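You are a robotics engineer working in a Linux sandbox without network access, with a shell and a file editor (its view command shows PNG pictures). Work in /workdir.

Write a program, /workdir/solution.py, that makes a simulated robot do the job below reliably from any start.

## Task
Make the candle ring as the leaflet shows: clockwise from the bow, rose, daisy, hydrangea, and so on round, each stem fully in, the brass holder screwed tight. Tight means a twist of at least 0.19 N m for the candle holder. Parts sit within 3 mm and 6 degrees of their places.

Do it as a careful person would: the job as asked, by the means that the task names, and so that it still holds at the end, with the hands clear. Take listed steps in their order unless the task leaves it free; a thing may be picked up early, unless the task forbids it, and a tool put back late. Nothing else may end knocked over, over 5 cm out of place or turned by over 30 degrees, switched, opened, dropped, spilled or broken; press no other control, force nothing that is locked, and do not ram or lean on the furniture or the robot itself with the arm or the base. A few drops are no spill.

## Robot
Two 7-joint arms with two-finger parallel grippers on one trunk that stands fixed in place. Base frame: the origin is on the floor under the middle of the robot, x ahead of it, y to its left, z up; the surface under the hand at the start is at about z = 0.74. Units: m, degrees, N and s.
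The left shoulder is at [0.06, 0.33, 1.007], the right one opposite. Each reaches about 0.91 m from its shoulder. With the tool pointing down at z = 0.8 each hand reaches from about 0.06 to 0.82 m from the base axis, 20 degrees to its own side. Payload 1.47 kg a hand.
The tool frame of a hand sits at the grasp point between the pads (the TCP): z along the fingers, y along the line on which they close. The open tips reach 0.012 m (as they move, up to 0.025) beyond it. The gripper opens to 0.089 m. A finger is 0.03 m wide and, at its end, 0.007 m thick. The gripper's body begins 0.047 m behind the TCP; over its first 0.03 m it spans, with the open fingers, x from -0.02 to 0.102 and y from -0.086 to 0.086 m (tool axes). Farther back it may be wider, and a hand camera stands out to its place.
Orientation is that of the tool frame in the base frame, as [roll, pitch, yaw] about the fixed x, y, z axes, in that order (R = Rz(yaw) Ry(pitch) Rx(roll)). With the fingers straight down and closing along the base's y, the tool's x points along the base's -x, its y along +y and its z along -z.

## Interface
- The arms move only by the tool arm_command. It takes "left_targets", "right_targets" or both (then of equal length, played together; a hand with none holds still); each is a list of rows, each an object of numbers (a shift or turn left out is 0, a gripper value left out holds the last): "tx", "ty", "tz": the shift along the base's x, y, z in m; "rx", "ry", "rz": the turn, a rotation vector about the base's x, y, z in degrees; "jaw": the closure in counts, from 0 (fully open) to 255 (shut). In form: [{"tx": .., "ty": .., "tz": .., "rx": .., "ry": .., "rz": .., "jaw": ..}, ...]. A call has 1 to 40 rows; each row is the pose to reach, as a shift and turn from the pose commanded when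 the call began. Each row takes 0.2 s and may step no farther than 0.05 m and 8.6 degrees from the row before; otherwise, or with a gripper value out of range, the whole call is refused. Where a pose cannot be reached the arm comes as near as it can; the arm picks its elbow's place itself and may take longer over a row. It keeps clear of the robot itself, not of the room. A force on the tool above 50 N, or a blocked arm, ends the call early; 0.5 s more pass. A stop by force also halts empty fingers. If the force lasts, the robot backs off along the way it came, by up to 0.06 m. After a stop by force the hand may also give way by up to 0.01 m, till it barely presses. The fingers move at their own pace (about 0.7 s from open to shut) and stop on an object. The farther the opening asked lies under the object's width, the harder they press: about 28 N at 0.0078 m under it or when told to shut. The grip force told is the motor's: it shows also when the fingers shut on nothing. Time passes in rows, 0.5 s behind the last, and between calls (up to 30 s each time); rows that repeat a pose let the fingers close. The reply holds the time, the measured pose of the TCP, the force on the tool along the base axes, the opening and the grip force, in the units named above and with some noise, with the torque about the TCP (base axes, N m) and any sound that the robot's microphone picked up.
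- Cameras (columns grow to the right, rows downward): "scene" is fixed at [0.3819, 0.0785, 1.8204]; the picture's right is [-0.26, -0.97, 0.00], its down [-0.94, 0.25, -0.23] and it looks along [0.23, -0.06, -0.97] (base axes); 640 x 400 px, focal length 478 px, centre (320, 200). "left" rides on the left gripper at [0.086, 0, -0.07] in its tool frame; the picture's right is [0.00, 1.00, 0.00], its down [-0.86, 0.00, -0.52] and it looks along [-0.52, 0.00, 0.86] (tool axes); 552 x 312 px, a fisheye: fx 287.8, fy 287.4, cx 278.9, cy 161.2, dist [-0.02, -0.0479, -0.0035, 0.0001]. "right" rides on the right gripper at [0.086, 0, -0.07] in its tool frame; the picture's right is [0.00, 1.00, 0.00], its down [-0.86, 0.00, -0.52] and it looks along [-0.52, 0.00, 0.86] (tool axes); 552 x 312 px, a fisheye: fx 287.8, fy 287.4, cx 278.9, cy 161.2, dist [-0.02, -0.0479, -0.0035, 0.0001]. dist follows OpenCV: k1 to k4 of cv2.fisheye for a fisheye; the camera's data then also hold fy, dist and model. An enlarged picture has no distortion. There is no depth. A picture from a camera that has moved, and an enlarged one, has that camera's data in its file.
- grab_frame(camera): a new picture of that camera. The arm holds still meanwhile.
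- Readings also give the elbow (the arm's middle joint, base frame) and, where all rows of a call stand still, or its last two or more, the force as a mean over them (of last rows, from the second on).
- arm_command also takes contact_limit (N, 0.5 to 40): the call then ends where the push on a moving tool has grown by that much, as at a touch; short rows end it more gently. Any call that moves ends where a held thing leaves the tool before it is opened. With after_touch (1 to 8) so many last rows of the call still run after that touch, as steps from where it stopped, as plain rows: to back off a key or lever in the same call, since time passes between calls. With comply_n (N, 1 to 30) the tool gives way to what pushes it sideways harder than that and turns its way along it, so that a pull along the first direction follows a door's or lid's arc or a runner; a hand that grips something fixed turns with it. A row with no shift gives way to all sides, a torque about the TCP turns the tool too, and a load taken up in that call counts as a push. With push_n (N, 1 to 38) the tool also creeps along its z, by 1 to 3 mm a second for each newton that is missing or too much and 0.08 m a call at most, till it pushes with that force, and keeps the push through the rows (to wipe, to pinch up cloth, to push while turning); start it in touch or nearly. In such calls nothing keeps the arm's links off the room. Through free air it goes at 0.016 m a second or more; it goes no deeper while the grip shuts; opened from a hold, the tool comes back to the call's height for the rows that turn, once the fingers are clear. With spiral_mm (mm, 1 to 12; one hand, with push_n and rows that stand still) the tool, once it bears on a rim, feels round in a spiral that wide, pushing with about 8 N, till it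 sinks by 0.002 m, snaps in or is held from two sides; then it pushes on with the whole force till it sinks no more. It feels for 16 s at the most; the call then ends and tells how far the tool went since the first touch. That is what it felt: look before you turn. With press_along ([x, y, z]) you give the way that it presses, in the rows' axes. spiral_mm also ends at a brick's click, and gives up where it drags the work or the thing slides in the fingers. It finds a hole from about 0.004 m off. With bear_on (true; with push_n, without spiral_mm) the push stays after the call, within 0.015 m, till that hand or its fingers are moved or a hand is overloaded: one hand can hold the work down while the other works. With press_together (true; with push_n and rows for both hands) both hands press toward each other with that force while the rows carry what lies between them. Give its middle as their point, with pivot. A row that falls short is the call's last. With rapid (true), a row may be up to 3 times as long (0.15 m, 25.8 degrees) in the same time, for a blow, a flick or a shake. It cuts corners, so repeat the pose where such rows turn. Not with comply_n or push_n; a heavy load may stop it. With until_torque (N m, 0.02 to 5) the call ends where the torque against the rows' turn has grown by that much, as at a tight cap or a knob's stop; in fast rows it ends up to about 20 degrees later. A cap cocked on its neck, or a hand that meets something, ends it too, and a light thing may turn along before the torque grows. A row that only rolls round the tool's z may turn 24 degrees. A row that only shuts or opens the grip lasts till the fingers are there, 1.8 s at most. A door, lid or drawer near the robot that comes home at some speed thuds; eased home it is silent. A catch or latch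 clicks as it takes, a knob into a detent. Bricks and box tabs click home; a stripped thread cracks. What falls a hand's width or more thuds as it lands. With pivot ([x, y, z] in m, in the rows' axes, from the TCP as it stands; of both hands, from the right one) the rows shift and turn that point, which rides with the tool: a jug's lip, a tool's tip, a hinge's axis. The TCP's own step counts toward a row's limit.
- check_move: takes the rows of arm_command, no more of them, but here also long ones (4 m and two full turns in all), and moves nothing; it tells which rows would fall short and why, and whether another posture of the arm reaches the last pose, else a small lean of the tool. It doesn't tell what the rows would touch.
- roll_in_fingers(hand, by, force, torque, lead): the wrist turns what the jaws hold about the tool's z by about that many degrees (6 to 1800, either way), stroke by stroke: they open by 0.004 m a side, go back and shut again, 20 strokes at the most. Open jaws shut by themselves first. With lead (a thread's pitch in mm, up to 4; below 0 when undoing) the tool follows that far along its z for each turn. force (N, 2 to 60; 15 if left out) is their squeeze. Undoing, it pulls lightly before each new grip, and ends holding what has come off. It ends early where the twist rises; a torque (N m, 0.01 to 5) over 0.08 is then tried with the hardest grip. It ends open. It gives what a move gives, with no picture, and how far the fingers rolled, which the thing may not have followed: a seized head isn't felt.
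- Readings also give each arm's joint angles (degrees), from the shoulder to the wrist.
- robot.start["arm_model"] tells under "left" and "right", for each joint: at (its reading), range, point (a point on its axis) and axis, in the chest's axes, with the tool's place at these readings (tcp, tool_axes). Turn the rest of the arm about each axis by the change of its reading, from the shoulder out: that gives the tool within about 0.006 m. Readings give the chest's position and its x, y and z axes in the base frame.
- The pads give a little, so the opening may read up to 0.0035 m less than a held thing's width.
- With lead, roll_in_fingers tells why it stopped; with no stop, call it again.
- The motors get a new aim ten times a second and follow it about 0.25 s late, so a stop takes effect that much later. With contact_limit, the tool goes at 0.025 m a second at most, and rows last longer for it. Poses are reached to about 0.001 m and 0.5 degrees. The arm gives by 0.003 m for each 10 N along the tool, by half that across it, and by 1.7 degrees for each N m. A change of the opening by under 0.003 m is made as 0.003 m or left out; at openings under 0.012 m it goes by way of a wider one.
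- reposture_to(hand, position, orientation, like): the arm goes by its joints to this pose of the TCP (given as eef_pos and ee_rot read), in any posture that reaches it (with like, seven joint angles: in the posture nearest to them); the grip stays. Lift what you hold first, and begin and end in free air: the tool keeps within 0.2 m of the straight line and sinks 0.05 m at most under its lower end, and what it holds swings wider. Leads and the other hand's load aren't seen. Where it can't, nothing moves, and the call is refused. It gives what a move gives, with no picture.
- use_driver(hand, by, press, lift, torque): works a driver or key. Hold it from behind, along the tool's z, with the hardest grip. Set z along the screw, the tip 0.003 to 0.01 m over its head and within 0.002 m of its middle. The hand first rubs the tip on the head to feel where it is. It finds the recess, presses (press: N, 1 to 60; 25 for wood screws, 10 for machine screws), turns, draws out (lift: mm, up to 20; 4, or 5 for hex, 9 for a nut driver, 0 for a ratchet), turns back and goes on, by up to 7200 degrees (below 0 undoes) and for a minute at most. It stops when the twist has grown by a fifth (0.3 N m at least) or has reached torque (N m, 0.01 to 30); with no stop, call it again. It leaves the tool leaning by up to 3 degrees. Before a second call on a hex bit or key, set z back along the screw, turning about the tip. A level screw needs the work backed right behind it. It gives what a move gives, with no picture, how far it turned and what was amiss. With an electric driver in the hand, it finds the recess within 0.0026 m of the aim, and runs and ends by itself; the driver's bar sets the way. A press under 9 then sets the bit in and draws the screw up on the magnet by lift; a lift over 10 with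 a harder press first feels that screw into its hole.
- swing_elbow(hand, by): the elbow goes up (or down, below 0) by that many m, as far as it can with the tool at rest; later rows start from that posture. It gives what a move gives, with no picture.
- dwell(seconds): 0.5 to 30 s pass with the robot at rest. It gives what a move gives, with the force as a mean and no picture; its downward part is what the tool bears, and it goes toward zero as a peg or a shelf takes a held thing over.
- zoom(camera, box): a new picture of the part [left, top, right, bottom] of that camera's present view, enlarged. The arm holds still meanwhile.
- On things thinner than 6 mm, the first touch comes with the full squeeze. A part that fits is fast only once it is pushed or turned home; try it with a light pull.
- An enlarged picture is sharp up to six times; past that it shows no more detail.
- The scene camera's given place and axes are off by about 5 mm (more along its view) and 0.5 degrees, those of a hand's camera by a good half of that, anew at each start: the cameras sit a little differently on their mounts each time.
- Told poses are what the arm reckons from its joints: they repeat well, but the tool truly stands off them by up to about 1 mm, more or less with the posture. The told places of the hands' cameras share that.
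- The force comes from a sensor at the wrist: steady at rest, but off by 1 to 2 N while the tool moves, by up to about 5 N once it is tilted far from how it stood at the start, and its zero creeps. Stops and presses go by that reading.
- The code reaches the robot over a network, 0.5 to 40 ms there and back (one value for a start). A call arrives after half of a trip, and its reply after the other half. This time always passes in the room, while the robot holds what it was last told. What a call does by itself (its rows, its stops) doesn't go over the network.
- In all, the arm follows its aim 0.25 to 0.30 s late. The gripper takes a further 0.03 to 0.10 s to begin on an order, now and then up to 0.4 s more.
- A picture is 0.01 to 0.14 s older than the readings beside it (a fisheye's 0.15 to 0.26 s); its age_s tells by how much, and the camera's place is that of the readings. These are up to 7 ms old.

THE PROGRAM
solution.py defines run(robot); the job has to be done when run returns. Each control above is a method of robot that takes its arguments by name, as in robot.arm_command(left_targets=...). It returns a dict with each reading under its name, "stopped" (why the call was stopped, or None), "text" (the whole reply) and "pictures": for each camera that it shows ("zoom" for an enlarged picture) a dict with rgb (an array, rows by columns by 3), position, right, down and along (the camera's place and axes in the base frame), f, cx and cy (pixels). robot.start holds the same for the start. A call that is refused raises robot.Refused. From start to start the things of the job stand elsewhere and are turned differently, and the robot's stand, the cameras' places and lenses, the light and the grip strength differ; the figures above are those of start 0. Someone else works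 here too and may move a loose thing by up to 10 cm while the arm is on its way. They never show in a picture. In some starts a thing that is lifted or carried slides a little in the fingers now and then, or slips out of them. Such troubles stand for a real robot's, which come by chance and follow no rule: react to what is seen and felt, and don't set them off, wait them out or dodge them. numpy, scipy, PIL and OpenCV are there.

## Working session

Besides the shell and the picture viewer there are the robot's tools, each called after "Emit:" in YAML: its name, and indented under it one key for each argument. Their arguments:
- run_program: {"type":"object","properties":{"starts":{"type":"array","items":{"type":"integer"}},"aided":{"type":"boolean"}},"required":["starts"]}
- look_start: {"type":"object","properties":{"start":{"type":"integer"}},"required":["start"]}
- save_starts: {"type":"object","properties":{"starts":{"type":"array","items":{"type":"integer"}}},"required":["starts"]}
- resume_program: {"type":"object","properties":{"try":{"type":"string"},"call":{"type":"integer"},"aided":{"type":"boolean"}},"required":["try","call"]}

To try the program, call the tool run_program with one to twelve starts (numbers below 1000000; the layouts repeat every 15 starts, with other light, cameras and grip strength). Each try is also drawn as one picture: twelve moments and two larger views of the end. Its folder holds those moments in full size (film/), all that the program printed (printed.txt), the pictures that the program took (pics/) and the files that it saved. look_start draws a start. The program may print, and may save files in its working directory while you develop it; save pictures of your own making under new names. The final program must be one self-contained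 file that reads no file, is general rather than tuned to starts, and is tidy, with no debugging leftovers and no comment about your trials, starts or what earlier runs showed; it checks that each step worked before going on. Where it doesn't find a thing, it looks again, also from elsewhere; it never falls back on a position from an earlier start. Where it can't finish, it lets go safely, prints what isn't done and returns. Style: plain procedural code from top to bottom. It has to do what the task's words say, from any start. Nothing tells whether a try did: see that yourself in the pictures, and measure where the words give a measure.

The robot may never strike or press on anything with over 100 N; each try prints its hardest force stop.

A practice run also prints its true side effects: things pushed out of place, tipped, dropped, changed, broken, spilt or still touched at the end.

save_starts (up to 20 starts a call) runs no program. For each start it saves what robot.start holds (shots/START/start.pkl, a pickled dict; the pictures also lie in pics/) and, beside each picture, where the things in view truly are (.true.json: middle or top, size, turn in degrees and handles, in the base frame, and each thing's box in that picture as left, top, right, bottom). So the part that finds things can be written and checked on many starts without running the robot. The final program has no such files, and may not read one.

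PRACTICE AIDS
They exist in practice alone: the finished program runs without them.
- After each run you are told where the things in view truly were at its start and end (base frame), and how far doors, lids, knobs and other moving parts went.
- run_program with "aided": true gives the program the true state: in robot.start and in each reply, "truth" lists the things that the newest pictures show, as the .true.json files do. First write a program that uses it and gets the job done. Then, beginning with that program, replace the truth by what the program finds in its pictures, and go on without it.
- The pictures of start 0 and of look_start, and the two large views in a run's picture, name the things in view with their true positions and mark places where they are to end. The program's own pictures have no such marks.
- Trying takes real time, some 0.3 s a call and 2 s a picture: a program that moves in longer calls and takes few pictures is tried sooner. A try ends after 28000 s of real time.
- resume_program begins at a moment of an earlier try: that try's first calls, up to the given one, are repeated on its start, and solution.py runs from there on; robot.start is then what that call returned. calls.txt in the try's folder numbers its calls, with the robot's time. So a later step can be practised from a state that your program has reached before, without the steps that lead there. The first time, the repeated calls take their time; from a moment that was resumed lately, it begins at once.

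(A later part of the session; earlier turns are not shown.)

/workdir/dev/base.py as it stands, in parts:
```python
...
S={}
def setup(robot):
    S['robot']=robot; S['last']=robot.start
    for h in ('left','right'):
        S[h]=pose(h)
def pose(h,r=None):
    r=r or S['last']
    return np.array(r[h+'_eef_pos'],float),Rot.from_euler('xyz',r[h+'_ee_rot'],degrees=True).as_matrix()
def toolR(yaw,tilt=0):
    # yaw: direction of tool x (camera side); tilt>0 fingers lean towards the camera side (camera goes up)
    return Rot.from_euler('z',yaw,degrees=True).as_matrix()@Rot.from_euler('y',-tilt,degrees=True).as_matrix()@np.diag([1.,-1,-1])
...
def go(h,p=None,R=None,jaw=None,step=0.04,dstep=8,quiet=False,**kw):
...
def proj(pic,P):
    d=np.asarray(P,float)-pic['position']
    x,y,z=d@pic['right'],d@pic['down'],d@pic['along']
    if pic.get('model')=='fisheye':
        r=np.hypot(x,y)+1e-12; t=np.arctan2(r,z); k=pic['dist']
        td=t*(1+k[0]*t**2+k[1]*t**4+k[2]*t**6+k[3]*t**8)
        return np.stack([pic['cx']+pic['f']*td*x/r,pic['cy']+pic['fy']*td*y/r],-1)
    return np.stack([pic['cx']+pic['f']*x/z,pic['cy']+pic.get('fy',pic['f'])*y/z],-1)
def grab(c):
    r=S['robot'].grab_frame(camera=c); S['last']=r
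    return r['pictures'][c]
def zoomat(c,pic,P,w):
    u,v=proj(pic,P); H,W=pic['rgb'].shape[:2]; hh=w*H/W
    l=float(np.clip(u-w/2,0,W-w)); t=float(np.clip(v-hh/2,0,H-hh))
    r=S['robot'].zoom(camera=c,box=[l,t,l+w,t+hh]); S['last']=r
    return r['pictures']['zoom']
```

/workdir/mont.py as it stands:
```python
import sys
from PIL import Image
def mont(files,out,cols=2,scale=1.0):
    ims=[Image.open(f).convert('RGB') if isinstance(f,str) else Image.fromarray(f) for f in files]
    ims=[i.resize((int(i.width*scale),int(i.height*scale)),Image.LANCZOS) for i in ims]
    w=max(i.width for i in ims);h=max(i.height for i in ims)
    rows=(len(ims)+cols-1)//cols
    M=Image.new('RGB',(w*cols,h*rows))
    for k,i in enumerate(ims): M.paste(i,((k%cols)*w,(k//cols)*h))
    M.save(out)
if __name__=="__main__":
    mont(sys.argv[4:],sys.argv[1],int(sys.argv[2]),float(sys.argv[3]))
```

View /workdir/pics/a.png

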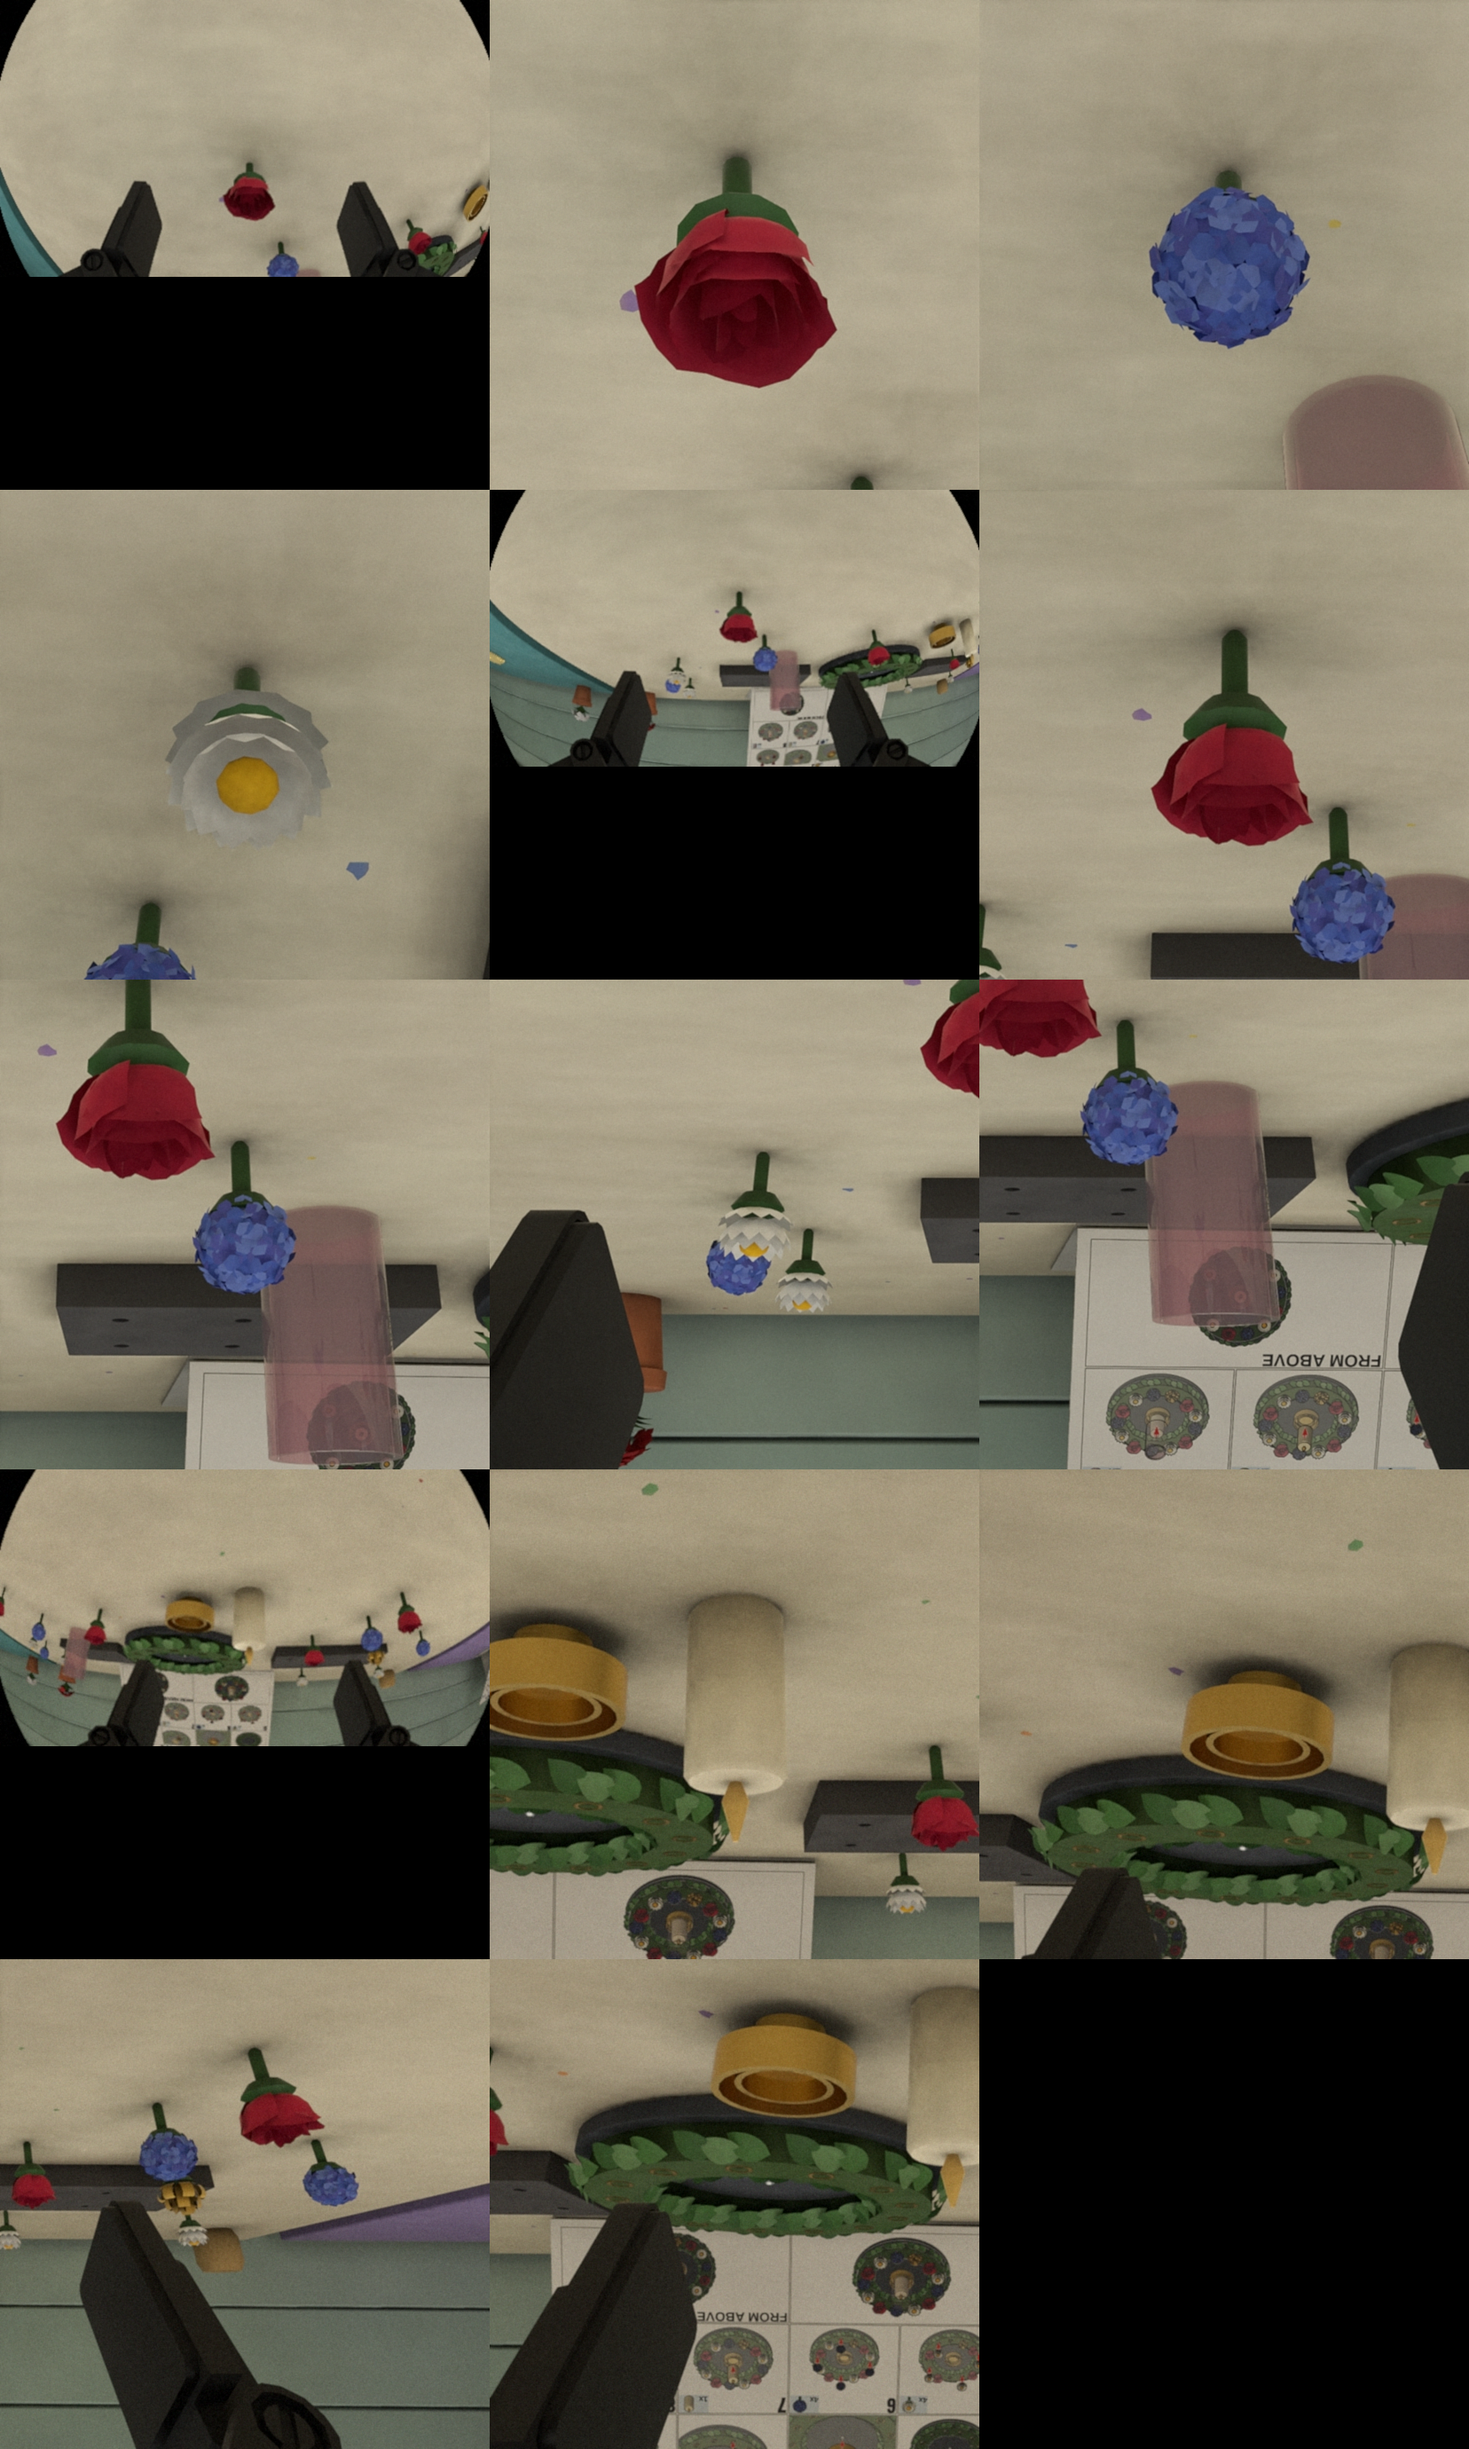

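```bash
cd /workdir && cat > dev/kin.py <<'EOF'
import numpy as np, pickle
from scipy.spatial.transform import Rotation as Rot
from scipy.optimize import least_squares
def fk(m,q):
    R=np.eye(3);t=np.zeros(3);pts=[]
    for a,p,ax,qq in zip(m['at'],m['point'],m['axis'],q):
        p=np.array(p);ax=np.array(ax)/np.linalg.norm(ax)
        pts.append(R@p+t+[0,0,1.007])
        Rj=Rot.from_rotvec(ax*(qq-a),degrees=True).as_matrix()
        t=R@(p-Rj@p)+t;R=R@Rj
    return R@np.array(m['tcp'])+t+[0,0,1.007],R@np.array(m['tool_axes']).T,np.array(pts)
def ik(m,p,R,q0,w=1e-4):
    def f(q):
        a,B,_=fk(m,q)
        return np.r_[(a-p)*10,Rot.from_matrix(B@R.T).as_rotvec(),w*(q-q0)]
    r=least_squares(f,np.array(q0,float),bounds=np.array(m['range']).T)
    return r.x,np.linalg.norm(r.fun[:6])
EOF
python3 - <<'EOF'
import sys; sys.path.insert(0,'dev')
from kin import *; from base import toolR
np.set_printoptions(precision=3,suppress=True,linewidth=150)
for s in range(15):
    st=pickle.load(open(f'shots/{s}/start.pkl','rb')); print(s,st['left_joint angles'],st['right_joint angles'],st['chest position'])
st=pickle.load(open('shots/0/start.pkl','rb'))
for h in ('left','right'):
    m=st['arm_model'][h]
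    print(h,fk(m,[0,0,0,0,0,0,0]))
    sg=1 if h=='left' else -1
    for p,yaw,t in (([0.45,0.33*sg,1.0],0,0),([0.45,0.33*sg,1.0],180,0),([0.6,0.1*sg,0.8],0,0),([0.8,0.1*sg,0.8],0,30)):
        q,e=ik(m,np.array(p),toolR(yaw,t),[0,20*(-sg),0,90,0,70,0 if yaw==0 else -150]);print(p,yaw,q,e,fk(m,q)[2][3])
EOF
```

```text
0 [61.3, -27.3, -23.1, 119.6, -10.4, 85.8, -138.6] [-64.8, 31.5, 92.4, 107.2, -32.4, 76.6, -143.7] [-0.0001, 0.0, 1.007]
1 [40.0, -13.7, -13.8, 117.7, -3.3, 75.7, -152.7] [82.5, -24.4, -49.7, 120.6, -18.9, 76.5, -139.9] [-0.0, -0.0001, 1.007]
2 [79.7, -18.5, -63.1, 120.5, -17.7, 69.1, -155.7] [50.1, -17.9, -12.4, 118.8, -3.9, 78.6, -141.1] [0.0001, -0.0001, 1.0071]
3 [38.6, -16.5, -14.9, 127.0, -4.5, 69.1, -154.1] [79.3, -33.0, -45.1, 118.5, -22.8, 86.3, -139.3] [-0.0001, 0.0, 1.007]
4 [38.2, -19.9, -15.2, 121.0, -5.2, 78.4, -155.0] [84.8, -25.1, -50.5, 117.8, -19.5, 79.4, -139.1] [-0.0, -0.0, 1.0069]
5 [38.5, -19.4, -15.4, 122.6, -5.2, 76.1, -154.8] [31.9, -5.9, -2.9, 118.9, -0.3, 67.0, -150.7] [0.0002, 0.0001, 1.007]
6 [40.1, -8.7, -12.3, 122.2, -2.0, 66.4, -151.4] [78.7, -35.0, -46.2, 124.0, -24.8, 82.6, -138.3] [-0.0001, 0.0, 1.007]
7 [51.4, -10.4, -22.2, 113.9, -4.0, 75.8, -149.5] [77.3, -36.3, -44.1, 121.6, -24.3, 86.5, -139.1] [-0.0, -0.0, 1.007]
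8 [49.3, -14.9, -10.6, 113.0, -2.6, 81.4, -140.6] [87.7, -49.0, -49.8, 119.3, -35.4, 96.0, -134.3] [-0.0, 0.0, 1.007]
9 [103.8, -30.8, -74.6, 116.1, -30.8, 75.1, -139.8] [85.9, -21.9, -50.8, 113.9, -17.1, 80.7, -139.9] [0.0, 0.0001, 1.0069]
10 [38.7, -15.9, -14.8, 126.8, -4.3, 68.6, -154.0] [83.4, -17.4, -50.1, 116.5, -13.9, 75.3, -141.9] [0.0, 0.0001, 1.0072]
11 [77.0, -32.1, -53.1, 127.6, -26.2, 74.9, -143.8] [76.8, -12.8, -61.9, 118.0, -12.1, 68.6, -160.0] [0.0001, 0.0001, 1.0072]
12 [63.1, -21.1, -39.2, 112.6, -13.2, 84.2, -152.8] [82.7, -23.4, -51.2, 123.8, -19.0, 72.3, -140.1] [-0.0, 0.0001, 1.0069]
13 [38.8, -18.0, -14.8, 119.4, -4.5, 78.1, -154.5] [77.3, -36.2, -44.3, 122.1, -24.5, 86.0, -138.9] [0.0, 0.0, 1.007]
14 [38.4, -17.5, -15.2, 127.7, -4.8, 69.2, -154.5] [79.1, -33.5, -48.0, 126.7, -24.8, 78.4, -138.3] [-0.0, 0.0, 1.0069]
left (array([-0.041,  0.33 ,  1.889]), array([[-1., -0.,  0.],
       [ 0., -1.,  0.],
       [ 0.,  0.,  1.]]), array([[ 0.06 ,  0.33 ,  1.007],
       [ 0.06 ,  0.33 ,  1.007],
       [ 0.06 ,  0.33 ,  1.3  ],
       [ 0.112,  0.33 ,  1.3  ],
       [ 0.035,  0.33 ,  1.643],
       [ 0.035,  0.33 ,  1.643],
       [-0.041,  0.33 ,  1.739]]))
[0.45, 0.33, 1.0] 0 [ -0.002 -16.449  -0.002 128.39    0.008  68.051  -0.002] 2.2163187972849943e-05 [0.027 0.33  1.303]
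[0.45, 0.33, 1.0] 180 [  20.206  -17.389  -18.115  128.333   -5.733   68.333 -175.   ] 0.00010787098395568585 [0.028 0.359 1.302]
[0.6, 0.1, 0.8] 0 [20.449 33.781  3.044 98.842 -2.289 47.429 24.533] 2.958484912843878e-05 [0.252 0.255 1.221]
[0.8, 0.1, 0.8] 0 [24.759 56.443 -9.224 71.43  -7.023 24.493 27.227] 5.962782052982738e-05 [0.311 0.223 1.126]
right (array([-0.041, -0.33 ,  1.889]), array([[-1., -0., -0.],
       [ 0., -1., -0.],
       [-0., -0.,  1.]]), array([[ 0.06 , -0.33 ,  1.007],
       [ 0.06 , -0.33 ,  1.007],
       [ 0.06 , -0.33 ,  1.3  ],
       [ 0.112, -0.33 ,  1.3  ],
       [ 0.035, -0.33 ,  1.642],
       [ 0.035, -0.33 ,  1.642],
       [-0.041, -0.33 ,  1.739]]))
[0.45, -0.33, 1.0] 0 [ -0.001 -16.458   0.014 128.405   0.003  68.07    0.02 ] 4.1703076770489865e-05 [ 0.027 -0.33   1.303]
[0.45, -0.33, 1.0] 180 [  20.139  -17.372  -18.043  128.33    -5.718   68.348 -175.   ] 0.00012043033938084829 [ 0.028 -0.359  1.302]
[0.6, -0.1, 0.8] 0 [20.097 33.784  3.47  98.858 -2.614 47.452 24.757] 3.578659586840096e-05 [ 0.253 -0.256  1.221]
[0.8, -0.1, 0.8] 0 [ 25.33   56.509 -10.012  71.48   -5.775  24.446  26.527] 5.8944634165605354e-05 [ 0.311 -0.222  1.126]
```

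```bash
cd /workdir && cat >> dev/base.py <<'EOF'
def home(h):
    sg=1 if h=='left' else -1
    t=time.time()
    r=S['robot'].reposture_to(hand=h,position=[0.42,0.36*sg,1.0],orientation=[180,0,0],like=[0,-16,0,128,0,68,0])
    S['last']=r; S[h]=pose(h); print('home',h,r[h+'_eef_pos'],r[h+'_ee_rot'],r[h+'_joint angles'],r['time_s'],'real %.1f'%(time.time()-t))
def rep(r):
    print('   >>',' | '.join(l for l in r['text'].split('\n') if not l.startswith(('chest','left_elbow','right_elbow','left_joint','right_joint','left joints','right joints',S.get('mute','zzz')))))
def look_from(h,P,yaw,tilt,dist):
    R=toolR(yaw,tilt)
    cam=np.array(P)-dist*(R@np.array([-0.518,0,0.855]))
    return cam-R@np.array([0.086,0,-0.07]),R
def jaw_for(gap): return int(round(np.clip(255*(1-gap/0.089),0,255)))
EOF
cat > dev/e2.py <<'EOF'
def run(robot):
    setup(robot)
    home('left');home('right')
    t=time.time();sc=grab('scene');print('grab',time.time()-t)
    C=[0.704,0.057,0.77]
    for h,views in (('left',[(0,31,0.27),(-70,31,0.25),(60,20,0.25),(-150,0,0.25)]),('right',[(0,31,0.27),(90,25,0.25),(150,0,0.27)])):
        for yaw,tilt,d in views:
            p,R=look_from(h,C,yaw,tilt,d)
            go(h,p,R)
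            t=time.time();pic=grab(h);t1=time.time(); zoomat(h,pic,C,250); print('pics',t1-t,time.time()-t1)
        home(h)
    # look at the left gripper with the right camera
    go('left',[0.45,0.05,0.95],toolR(0),jaw=jaw_for(0.045))
    p,R=look_from('right',[0.45,0.05,1.02],90,90+31,0.3); print(p)
    p,R=look_from('right',[0.45,0.05,1.02],-90,-59,0.27); print(p)
    go('right',p,R)
    pic=grab('right'); zoomat('right',pic,[0.45,0.05,1.02],290)
    for j in (jaw_for(0.045),0,255):
        go('left',None,toolR(-90),jaw=j); robot.dwell(seconds=0.6)
        zoomat('right',pic,[0.45,0.05,1.02],290)
    for j in range(0,256,25):
        r=go('left',None,None,jaw=j,quiet=True); print(j,r['left_finger_gap'],r['time_s'])
EOF
cat dev/base.py dev/e2.py > solution.py
```

```text
(no output)
```

Emit:
run_program:
  starts: [1]

```text
start 1: the program ran to its end; ended at 61 s after 50 calls; force stops 0; side effects: none; picture: runs/005_start1/film.png
truly, at the start (base frame, m): moss ring base middle [0.704, 0.057, 0.756], turned -94.0 degrees; daisy pick middle [0.854, 0.508, 0.763], turned -49.0 degrees; rose pick middle [0.634, 0.27, 0.763], turned 26.0 degrees; hydrangea pick middle [0.558, 0.334, 0.763], turned 111.0 degrees; bow pick middle [0.659, 0.394, 0.763], turned -67.0 degrees; rose pick middle [0.488, 0.35, 0.763], turned 45.0 degrees; daisy pick middle [0.894, 0.307, 0.763], turned -132.0 degrees; hydrangea pick middle [0.625, 0.484, 0.763], turned 179.0 degrees; rose pick middle [0.454, -0.214, 0.763], turned -49.0 degrees; hydrangea pick middle [0.728, -0.34, 0.763], turned 166.0 degrees; daisy pick middle [0.799, -0.32, 0.763], turned -44.0 degrees; daisy pick middle [0.655, -0.315, 0.763], turned -172.0 degrees; hydrangea pick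 middle [0.556, -0.181, 0.763], turned 32.0 degrees; rose pick middle [0.538, -0.028, 0.763], turned 96.0 degrees; battery candle middle [0.5, 0.172, 0.778], turned 155.0 degrees; candle chimney middle [0.639, -0.141, 0.784], turned 177.0 degrees
truly, at the end (base frame, m): moss ring base middle [0.704, 0.057, 0.756], turned -94.0 degrees; daisy pick middle [0.854, 0.508, 0.763], turned -49.0 degrees; rose pick middle [0.634, 0.27, 0.763], turned 26.0 degrees; hydrangea pick middle [0.558, 0.334, 0.763], turned 111.0 degrees; bow pick middle [0.659, 0.394, 0.763], turned -67.0 degrees; rose pick middle [0.488, 0.35, 0.763], turned 45.0 degrees; daisy pick middle [0.894, 0.307, 0.763], turned -132.0 degrees; hydrangea pick middle [0.625, 0.484, 0.763], turned 179.0 degrees; rose pick middle [0.454, -0.214, 0.763], turned -49.0 degrees; hydrangea pick middle [0.728, -0.34, 0.763], turned 166.0 degrees; daisy pick middle [0.799, -0.32, 0.763], turned -44.0 degrees; daisy pick middle [0.655, -0.315, 0.763], turned -172.0 degrees; hydrangea pick middle [0.556, -0.181, 0.763], turned 32.0 degrees; rose pick middle [0.538, -0.028, 0.763], turned 96.0 degrees; battery candle middle [0.5, 0.172, 0.778], turned 155.0 degrees; candle chimney middle [0.639, -0.141, 0.784], turned 177.0 degrees
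9, 44.4, 54.2, 92.1, -13.9, 39.8, -48.4] stop None t 12.9 real 1.5
pics 0.7502145767211914 0.5874724388122559
left go [0.6999 0.0498 0.92  ] err [ 0.3 -0.  -0.5] [0.18 0.11 0.17] F [0.0, 0.1, 0.1] gap 0.0888 q [30.9, 54.5, -1.4, 45.2, -19.2, 81.1, 93.3] stop None t 17.7 real 2.1
pics 0.7888500690460205 0.6340563297271729
left go [0.6663 0.0353 0.9138] err [25.5 13.4  3.9] [  15.41   15.43 -120.61] F [0.2, -0.2, 0.1] gap 0.0888 q [31.2, 67.2, -4.8, 21.6, -13.0, 95.4, 116.6] stop None t 19.1 real 1.2
pics 0.8437380790710449 0.6353781223297119
home left [0.4201, 0.3608, 1.0001] [179.9, 0.0, 0.0] [-3.9, -22.2, -0.9, 133.3, -0.3, 68.8, -4.6] 22.5 real 1.7
right go [0.6673 0.057  0.9356] err [ 0.9 -0.5  0.1] [-0.09  0.4  -0.15] F [-0.2, 0.1, -0.2] gap 0.0888 q [26.4, 35.9, 13.4, 81.9, -38.3, 43.3, 59.6] stop None t 26.4 real 1.9
pics 0.781745195388794 0.5993752479553223
right go [0.704  0.0357 0.9187] err [0.  0.1 1.1] [-0.3  -0.09 -0.04] F [-0.1, 0.4, -0.7] gap 0.0888 q [3.2, 62.5, 49.2, 48.1, -21.8, 68.5, -57.4] stop None t 30.4 real 1.9
pics 0.6841082572937012 0.601182222366333
right go [0.6574 0.0839 0.9308] err [ 33.7 -35.7  -8.2] [ 16.55   9.29 -43.  ] F [-0.1, 0.3, 0.0] gap 0.0888 q [17.2, 69.3, 41.2, 24.0, -21.2, 84.2, -74.4] stop None t 31.9 real 0.9
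pics 0.8542084693908691 0.5940914154052734
home right [0.42, -0.3596, 1.0007] [-179.9, 0.1, 0.1] [-4.5, -22.1, -0.2, 133.2, 0.0, 69.1, -4.8] 35.6 real 1.9
left go [0.45 0.05 0.95] err [ 0.3 -1.  -0.3] [0.2 0.1 0.1] F [0.2, -0.1, 0.0] gap 0.0451 q [11.8, 3.5, 24.5, 116.1, -1.8, 60.9, 37.2] stop None t 37.8 real 1.1
[ 0.45       -0.14560534  0.98343281]
[ 0.45       -0.11561531  1.05667684]
right go [ 0.45   -0.1156  1.0567] err [ 0.2 -0.7 -0.5] [-0.2  0.  -0.2] F [-0.9, 0.7, -0.5] gap 0.0888 q [-1.5, -13.6, 4.3, 131.8, 64.0, 74.0, 66.3] stop None t 41.3 real 1.8
left go [0.45 0.05 0.95] err [-0.5 -0.5 -0.5] [-0.  -0.1 -0.2] F [0.0, 0.2, 0.4] gap 0.0451 q [9.7, 3.3, 26.5, 116.5, -1.7, 60.6, -53.2] stop None t 44.4 real 1.4
left go [0.45 0.05 0.95] err [-0.4 -0.5 -0.4] [-0.  -0.1 -0.1] F [0.0, 0.2, 0.0] gap 0.0888 q [9.7, 3.3, 26.5, 116.5, -1.7, 60.6, -53.0] stop None t 46.7 real 0.6
left go [0.45 0.05 0.95] err [-0.4 -0.5 -0.4] [-0.  -0.1 -0.1] F [-0.1, 0.2, 0.1] gap 0.0 q [9.7, 3.3, 26.5, 116.5, -1.7, 60.6, -53.0] stop None t 49.2 real 0.6
0 0.0883 51.7
25 0.0805 52.6
50 0.0716 53.6
75 0.0624 54.6
100 0.0543 55.5
125 0.0451 56.5
150 0.0365 57.5
175 0.0273 58.4
200 0.0192 59.4
225 0.0105 60.4
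250 0.0008 61.3
```

```bash
cd /workdir; ls -d runs/*; cat runs/005*/printed.txt | cut -c1-250
```

```text
runs/002_start1
runs/003_start1
runs/004_start1
runs/005_start1
home left [0.4201, 0.36, 1.0001] [179.9, 0.0, -0.1] [-2.7, -22.2, -1.9, 133.3, -0.7, 68.9, -4.3] 3.7 real 1.8
home right [0.4197, -0.3604, 1.0] [-179.9, -0.1, 0.1] [-3.7, -22.3, -1.1, 133.5, -0.3, 68.8, -4.6] 7.1 real 1.8
grab 0.6244065761566162
left go [0.6673 0.057  0.9356] err [-0.   0.  -0.1] [0.17 0.1  0.5 ] F [0.1, 0.2, 0.2] gap 0.0888 q [17.3, 23.6, 10.5, 101.5, -35.0, 31.6, 52.7] stop None t 9.7 real 1.2
pics 0.7359397411346436 0.7399678230285645
left go [0.6914 0.0915 0.9156] err [-0.5 -1.  -1.1] [-0.01 -0.28  0.35] F [0.3, 0.3, -0.3] gap 0.0888 q [-26.9, 44.4, 54.2, 92.1, -13.9, 39.8, -48.4] stop None t 12.9 real 1.5
pics 0.7502145767211914 0.5874724388122559
left go [0.6999 0.0498 0.92  ] err [ 0.3 -0.  -0.5] [0.18 0.11 0.17] F [0.0, 0.1, 0.1] gap 0.0888 q [30.9, 54.5, -1.4, 45.2, -19.2, 81.1, 93.3] stop None t 17.7 real 2.1
pics 0.7888500690460205 0.6340563297271729
left go [0.6663 0.0353 0.9138] err [25.5 13.4  3.9] [  15.41   15.43 -120.61] F [0.2, -0.2, 0.1] gap 0.0888 q [31.2, 67.2, -4.8, 21.6, -13.0, 95.4, 116.6] stop None t 19.1 real 1.2
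pics 0.8437380790710449 0.6353781223297119
home left [0.4201, 0.3608, 1.0001] [179.9, 0.0, 0.0] [-3.9, -22.2, -0.9, 133.3, -0.3, 68.8, -4.6] 22.5 real 1.7
right go [0.6673 0.057  0.9356] err [ 0.9 -0.5  0.1] [-0.09  0.4  -0.15] F [-0.2, 0.1, -0.2] gap 0.0888 q [26.4, 35.9, 13.4, 81.9, -38.3, 43.3, 59.6] stop None t 26.4 real 1.9
pics 0.781745195388794 0.5993752479553223
right go [0.704  0.0357 0.9187] err [0.  0.1 1.1] [-0.3  -0.09 -0.04] F [-0.1, 0.4, -0.7] gap 0.0888 q [3.2, 62.5, 49.2, 48.1, -21.8, 68.5, -57.4] stop None t 30.4 real 1.9
pics 0.6841082572937012 0.601182222366333
right go [0.6574 0.0839 0.9308] err [ 33.7 -35.7  -8.2] [ 16.55   9.29 -43.  ] F [-0.1, 0.3, 0.0] gap 0.0888 q [17.2, 69.3, 41.2, 24.0, -21.2, 84.2, -74.4] stop None t 31.9 real 0.9
pics 0.8542084693908691 0.5940914154052734
home right [0.42, -0.3596, 1.0007] [-179.9, 0.1, 0.1] [-4.5, -22.1, -0.2, 133.2, 0.0, 69.1, -4.8] 35.6 real 1.9
left go [0.45 0.05 0.95] err [ 0.3 -1.  -0.3] [0.2 0.1 0.1] F [0.2, -0.1, 0.0] gap 0.0451 q [11.8, 3.5, 24.5, 116.1, -1.8, 60.9, 37.2] stop None t 37.8 real 1.1
[ 0.45       -0.14560534  0.98343281]
[ 0.45       -0.11561531  1.05667684]
right go [ 0.45   -0.1156  1.0567] err [ 0.2 -0.7 -0.5] [-0.2  0.  -0.2] F [-0.9, 0.7, -0.5] gap 0.0888 q [-1.5, -13.6, 4.3, 131.8, 64.0, 74.0, 66.3] stop None t 41.3 real 1.8
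left go [0.45 0.05 0.95] err [-0.5 -0.5 -0.5] [-0.  -0.1 -0.2] F [0.0, 0.2, 0.4] gap 0.0451 q [9.7, 3.3, 26.5, 116.5, -1.7, 60.6, -53.2] stop None t 44.4 real 1.4
left go [0.45 0.05 0.95] err [-0.4 -0.5 -0.4] [-0.  -0.1 -0.1] F [0.0, 0.2, 0.0] gap 0.0888 q [9.7, 3.3, 26.5, 116.5, -1.7, 60.6, -53.0] stop None t 46.7 real 0.6
left go [0.45 0.05 0.95] err [-0.4 -0.5 -0.4] [-0.  -0.1 -0.1] F [-0.1, 0.2, 0.1] gap 0.0 q [9.7, 3.3, 26.5, 116.5, -1.7, 60.6, -53.0] stop None t 49.2 real 0.6
0 0.0883 51.7
25 0.0805 52.6
50 0.0716 53.6
75 0.0624 54.6
100 0.0543 55.5
125 0.0451 56.5
150 0.0365 57.5
175 0.0273 58.4
200 0.0192 59.4
225 0.0105 60.4
250 0.0008 61.3
```

```bash
cd /workdir && P=runs/005_start1/pics; ls $P/*zoom.png | xargs -n1 basename | tr '\n' ' '; F=($(ls $P/*zoom.png)); python3 mont.py pics/a.png 3 1 ${F[0]} ${F[2]} ${F[5]} ${F[7]} ${F[8]} ${F[9]} ${F[10]}
```

```text
007_zoom.png 011_zoom.png 014_zoom.png 018_zoom.png 023_zoom.png 026_zoom.png 030_zoom.png 036_zoom.png 040_zoom.png 043_zoom.png 047_zoom.png 
```

View /workdir/pics/a.png

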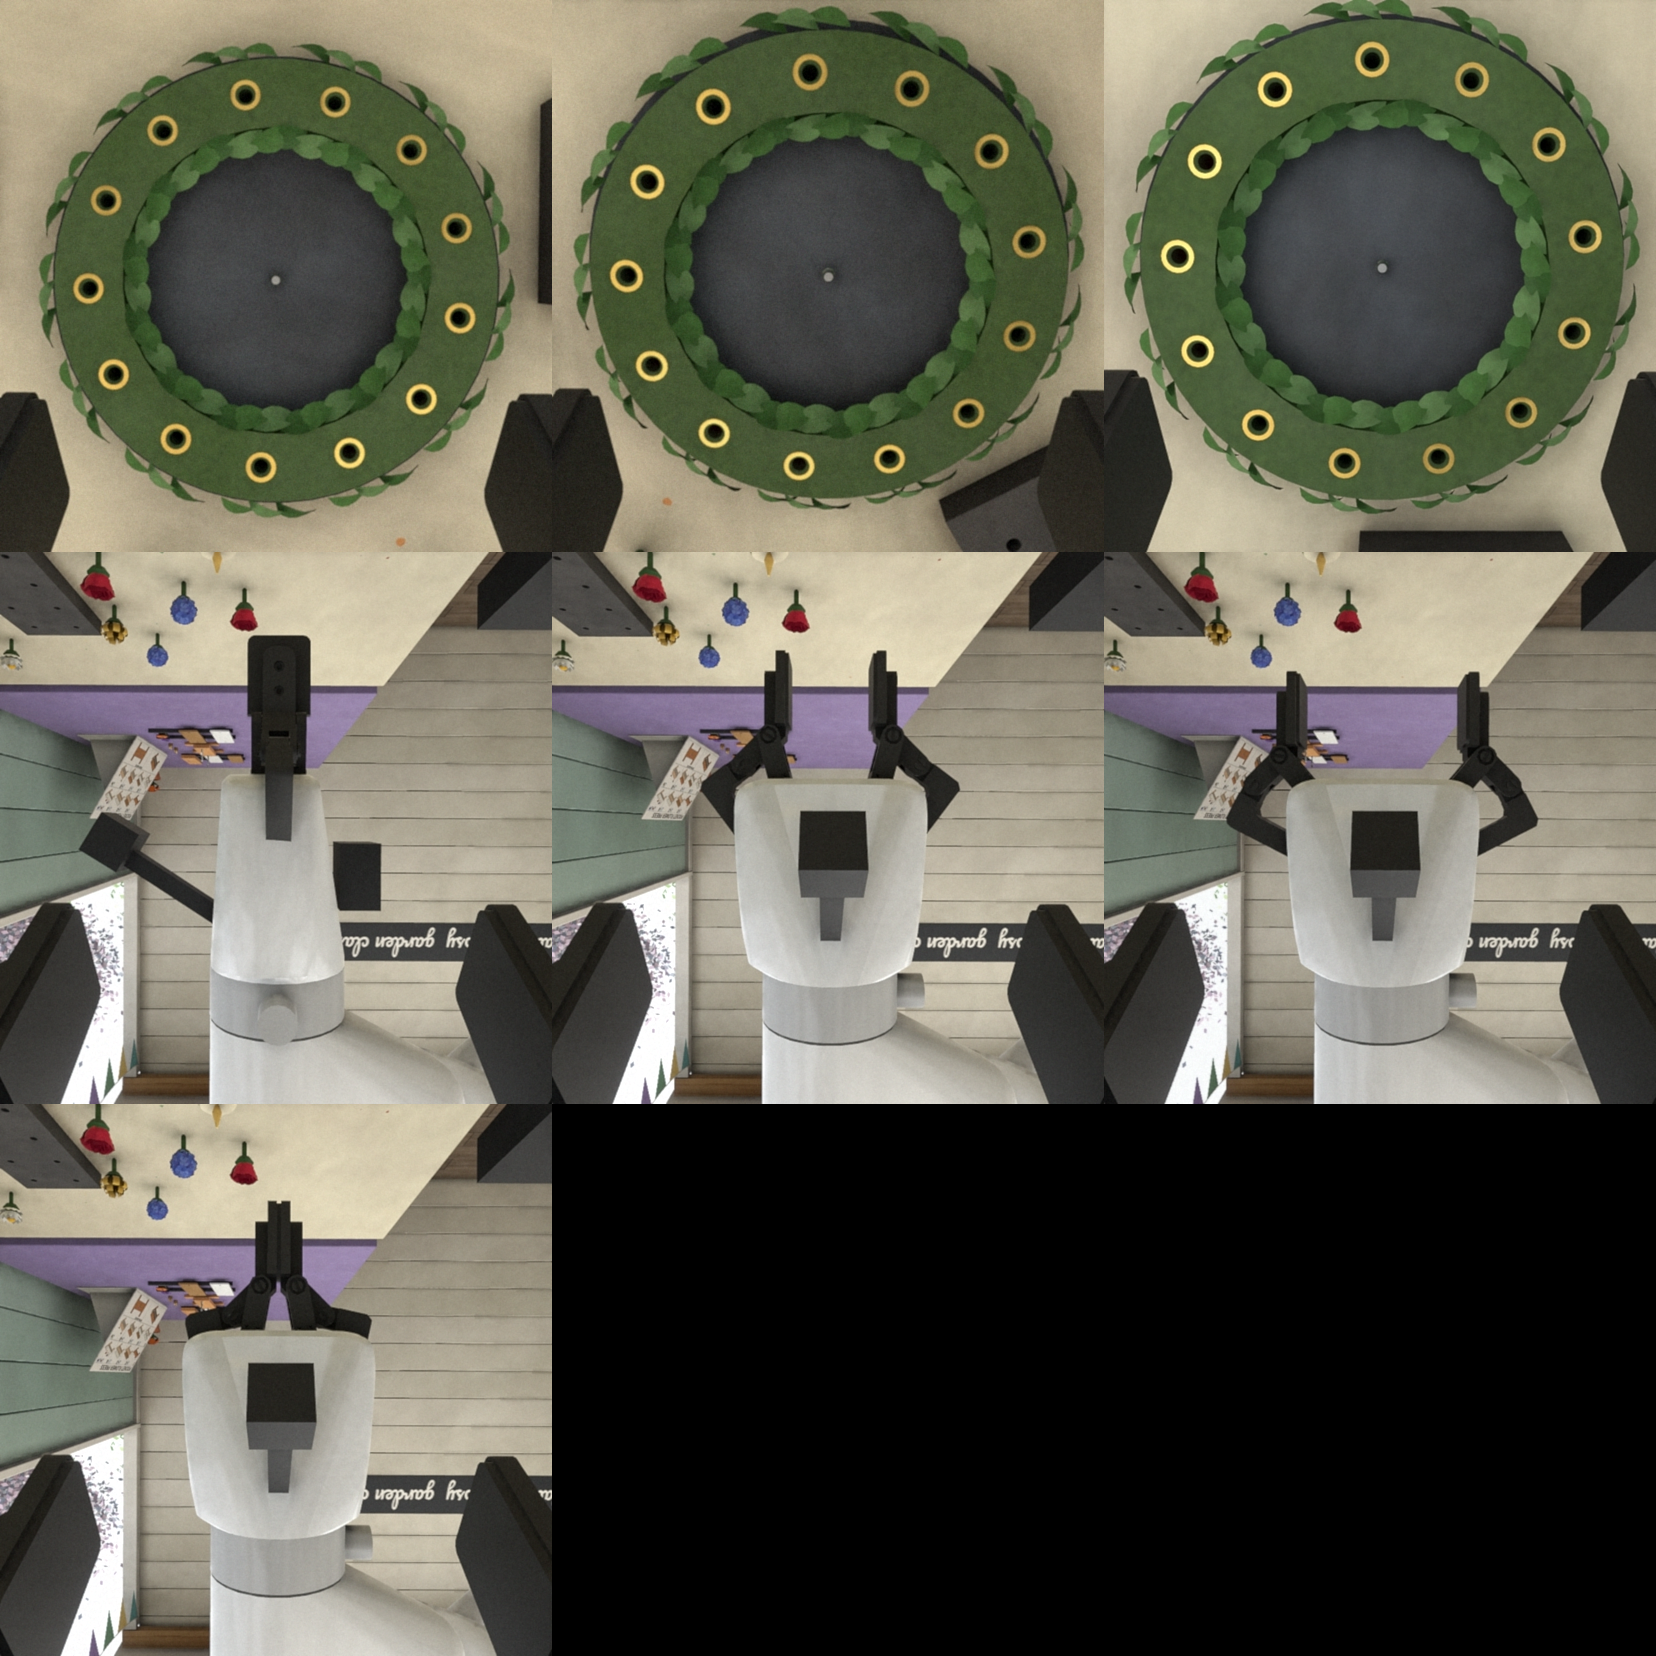

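```bash
cd /workdir && cat > dev/off.py <<'EOF'
import json,glob,os,pickle,sys
import numpy as np,cv2
from PIL import Image
np.set_printoptions(precision=4,suppress=True,linewidth=170)
def load(f):
    p=json.load(open(f[:-4]+'.json'))
    p={k:(np.array(v,float) if isinstance(v,list) else v) for k,v in p.items()}
    p['rgb']=np.array(Image.open(f).convert('RGB'));return p
EOF
cat > dev/t1.py <<'EOF'
from off import *
from base import proj,Rot
from scipy.optimize import least_squares
def ortho(pic,c,half,res):
    g=np.arange(-half,half+1e-9,res)
    X,Y=np.meshgrid(g,g)
    P=np.stack([c[0]+X,c[1]+Y,np.full_like(X,c[2])],-1)
    uv=proj(pic,P).astype(np.float32)
    return cv2.remap(pic['rgb'],uv[...,0],uv[...,1],cv2.INTER_LINEAR).astype(np.float32),g
def eyelets(pic,c):
    res=0.0004
    im,g=ortho(pic,c,0.12,res)
    br=np.clip(im[...,0]-0.75*im[...,1]+0.5*(im[...,0]-im[...,2]),0,None)
    k=np.arange(-20,21)*res; r=np.hypot(*np.meshgrid(k,k))
    T=np.clip((0.0014-np.abs(r-0.0057))/res+.5,0,1).astype(np.float32)
    sc=cv2.matchTemplate(cv2.copyMakeBorder(br,20,20,20,20,cv2.BORDER_REPLICATE),T,cv2.TM_CCOEFF_NORMED)
    mx=(sc==cv2.dilate(sc,np.ones((31,31))))&(sc>0.6)
    out=[]
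    for i,j in zip(*np.nonzero(mx)):
        dx=(sc[i,j+1]-sc[i,j-1])/(2*(2*sc[i,j]-sc[i,j+1]-sc[i,j-1]));dy=(sc[i+1,j]-sc[i-1,j])/(2*(2*sc[i,j]-sc[i+1,j]-sc[i-1,j]))
        out.append([c[0]+g[j]+dx*res,c[1]+g[i]+dy*res,c[2],sc[i,j]])
    return np.array(out),im,br
F=sorted(glob.glob('runs/005_start1/pics/*zoom.png'))[:7]
obs=[]
for n,f in enumerate(F):
    pic=load(f); e,im,br=eyelets(pic,[0.704,0.057,0.766])
    ang=np.degrees(np.arctan2(e[:,1]-0.057,e[:,0]-0.704)); k=np.round((176-ang)/(360/13)).astype(int)%13
    print(len(e),e[:,3].min().round(2),e[:,:2].mean(0),np.hypot(*(e[:,:2]-e[:,:2].mean(0)).T).mean(),pic['f'],pic['cx'],pic['cy'])
    obs.append((0 if n<4 else 1,pic,k,proj(pic,e[:,:3])))
    if n==0:
        c=e[0,:3]; im,g=ortho(pic,c,0.01,0.0001); r=np.hypot(*np.meshgrid(g,g))
        for a in np.arange(0,0.009,0.0005): print(round(a*1000,1),im[(r>=a)&(r<a+0.0005)].mean(0).round())
def corr(pic,d):
    B=np.stack([pic['right'],pic['down'],pic['along']],1); B=Rot.from_matrix(B).as_matrix(); q=dict(pic)
    q['position']=pic['position']+B@d[:3]; B=B@Rot.from_rotvec(d[3:]).as_matrix()
    q['right'],q['down'],q['along']=B.T; return q
def f(x,sel):
    out=[]
    for i,(h,pic,k,uv) in enumerate(obs):
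        if i not in sel: continue
        a=x[3]-k*2*np.pi/13
        P=np.stack([x[0]+x[4]*np.cos(a),x[1]+x[4]*np.sin(a),np.full(len(k),x[2])],1)
        out.append((proj(corr(pic,x[5+6*h:11+6*h]),P)-uv).ravel())
    return np.concatenate(out+[x[5:]/np.tile([.003]*3+[.005]*3,2)*0.5])
for sel in ([0,1,2,3],[4,5,6],range(7)):
    r=least_squares(f,np.r_[0.704,0.057,0.766,np.radians(176),0.087,np.zeros(12)],args=(sel,),x_scale=0.001)
    print(r.x[:5],np.degrees(r.x[3]),r.x[5:]*1000,np.sqrt(np.mean(r.fun[:-12]**2)))
    for i in sel: print(i,f(r.x,[i])[:-12].reshape(-1,2).mean(0),f(r.x,[i])[:-12].reshape(-1,2).std(0))
EOF
PYTHONPATH=dev python3 dev/t1.py
```

```text
Traceback (most recent call last):
  File "/workdir/dev/t1.py", line 1, in <module>
    from off import *
  File "/workdir/dev/off.py", line 2, in <module>
    import numpy as np,cv2
ModuleNotFoundError: No module named 'cv2'
```

```bash
cd /workdir && echo $PYTHONPATH; python3 dev/t1.py
```

```text
13 0.89 [0.7017 0.0568] 0.0891977872049575 575.8 272.3 276.8
0.0 [1. 1. 1.]
0.5 [2. 3. 1.]
1.0 [3. 5. 2.]
1.5 [5. 7. 2.]
2.0 [ 7. 10.  4.]
2.5 [15. 20.  9.]
3.0 [31. 37. 18.]
3.5 [49. 55. 26.]
4.0 [79. 76. 33.]
4.5 [139. 121.  60.]
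5.0 [201. 171.  92.]
5.5 [226. 189. 101.]
6.0 [223. 187.  99.]
6.5 [197. 168.  92.]
7.0 [141. 126.  66.]
7.5 [90. 91. 45.]
8.0 [73. 84. 46.]
8.5 [71. 86. 50.]
13 0.89 [0.7014 0.0597] 0.08900144097930156 575.8 276.3 273.7
13 0.89 [0.7023 0.0533] 0.08928864478090663 575.5 273.5 273.2
13 0.9 [0.7042 0.0538] 0.08918085445000073 573.1 272.5 290.1
13 0.87 [0.707  0.0552] 0.09049947421916213 575.8 279.9 274.6
13 0.85 [0.7049 0.0589] 0.09059796956365598 576.1 276.6 276.4
13 0.85 [0.7055 0.0578] 0.09070429297176602 574.7 255.1 279.9
[0.7033 0.0576 0.7735 3.0518 0.0862] 174.8562336296541 [-0.5857 -4.0819  0.7296 -7.1423 -1.1409 17.937   0.      0.      0.      0.      0.      0.    ] 0.7772162630223819
0 [0.2449 1.0651] [0.4907 0.4788]
1 [-0.2606 -0.5635] [0.2737 0.267 ]
2 [-0.7463 -0.9317] [0.2381 0.2361]
3 [0.7783 0.507 ] [0.3656 0.3201]
[0.7033 0.0567 0.7805 3.0696 0.087 ] 175.87326787111363 [-0.     -0.      0.      0.      0.     -0.     -1.8504  3.1737 -3.8472 -1.9713  1.6041 -1.5686] 0.16701618785766223
4 [-0.0074 -0.0272] [0.0404 0.0583]
5 [-0.1207  0.1558] [0.1146 0.162 ]
6 [ 0.1265 -0.1314] [0.1841 0.1271]
[0.7035 0.0573 0.7742 3.0689 0.0875] 175.83484672557054 [ -1.0328  -2.9285  -3.5334  -3.1132   1.1412   1.1209  -0.3437  -1.7644   0.964  -15.9929  -4.7026  -1.5416] 1.1057465256538852
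0 [0.3883 0.7388] [0.328  0.3025]
1 [-0.8259 -1.7386] [0.2284 0.2164]
2 [-0.5794 -0.4339] [0.1388 0.1281]
3 [1.0412 1.4786] [0.2701 0.2177]
4 [-0.8759  1.8206] [0.3513 0.3417]
5 [0.465 0.026] [0.4088 0.4424]
6 [ 0.3536 -1.7477] [0.3988 0.4767]
```

```bash
cd /workdir && cat >> dev/off.py <<'EOF'
def ray(pic,u,v):
    d=pic['along']+(u-pic['cx'])/pic['f']*pic['right']+(v-pic['cy'])/pic['f']*pic['down'];return d/np.linalg.norm(d)
def hit(pic,u,v,z):
    d=ray(pic,u,v);return pic['position']+d*(z-pic['position'][2])/d[2]
def draw(pic,circles,sc=3,crop=None):
    from base import proj
    im=cv2.resize(pic['rgb'],None,fx=sc,fy=sc,interpolation=cv2.INTER_CUBIC)
    a=np.linspace(0,2*np.pi,40)
    for x,y,z,r in circles:
        uv=(proj(pic,np.stack([x+r*np.cos(a),y+r*np.sin(a),z+0*a],1))+0.5)*sc-0.5
        for p in uv: cv2.circle(im,tuple(int(round(c)) for c in p),1,(255,0,255),-1)
    if crop: im=im[crop[1]*sc:crop[3]*sc,crop[0]*sc:crop[2]*sc]
    return im
EOF
cat > dev/t2.py <<'EOF'
from off import *
from base import proj,Rot
from mont import mont
def corr(pic,d):
    B=np.stack([pic['right'],pic['down'],pic['along']],1); B=Rot.from_matrix(B).as_matrix(); q=dict(pic)
    q['position']=pic['position']+B@d[:3]; B=B@Rot.from_rotvec(d[3:]).as_matrix()
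    q['right'],q['down'],q['along']=B.T; return q
dl=np.array([-1.03,-2.9,-2,-3.1,1.1,1.1])/1000; dr=np.array([-1.85,3.2,0,-2,1.6,-1.6])/1000
s=load('runs/003_start1/pics/009_zoom.png'); print(hit(s,257,193,0.765),np.linalg.norm(hit(s,257,193,0.765)-hit(s,257+69.5,193,0.765)),np.linalg.norm(hit(s,257,193,0.765)-hit(s,257+63,193,0.765)),np.linalg.norm(hit(s,257,193,0.765)-hit(s,257+47,193,0.765)),np.linalg.norm(hit(s,257,193,0.765)-hit(s,257+41,193,0.765)))
s=load('runs/003_start1/pics/006_zoom.png'); print(hit(s,313,189.5,0.772))
p=corr(load('runs/004_start1/pics/038_zoom.png'),dl)
for z in (0.76,0.765,0.77): print(hit(p,313,424,z),np.linalg.norm(hit(p,228,424,z)-hit(p,399,424,z)))
p2=corr(load('runs/004_start1/pics/037_zoom.png'),dl)
p3=corr(load('runs/004_start1/pics/028_zoom.png'),dr)
p4=corr(load('runs/004_start1/pics/031_zoom.png'),dr)
c=(0.5415,0.0925)
mont([draw(p,[(*c,0.74,0.015),(*c,0.75,0.029),(*c,0.767,0.029),(*c,0.767,0.0195)],crop=(180,180,440,440)),
 draw(p2,[(0.5,0.172,0.74,0.016),(0.5,0.172,0.796,0.016),(0.5,0.172,0.816,0.001)],crop=(150,130,450,440)),
 draw(p3,[(0.454,-0.214,z,r) for z,r in ((0.74,0.003),(0.758,0.003),(0.763,0.011),(0.787,0.016))],crop=(150,140,450,440)),
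 draw(p4,[(0.639,-0.141,z,r) for z,r in ((0.74,0.024),(0.828,0.024))]+[(0.556,-0.181,z,r) for z,r in ((0.74,0.003),(0.758,0.003),(0.772,0.016))],sc=2,crop=(50,20,450,440))],'pics/a.png',2,0.8)
EOF
python3 dev/t2.py
```

```text
[0.5091 0.1122 0.765 ] 0.027572106872336674 0.02499342061808936 0.01864588522301902 0.01626555944986767
[0.6926 0.0623 0.772 ]
[0.6885 0.0703 0.76  ] 0.0885778851234881
[0.6686 0.075  0.765 ] 0.0843942587572604
[0.6486 0.0797 0.77  ] 0.0802106323910327
```

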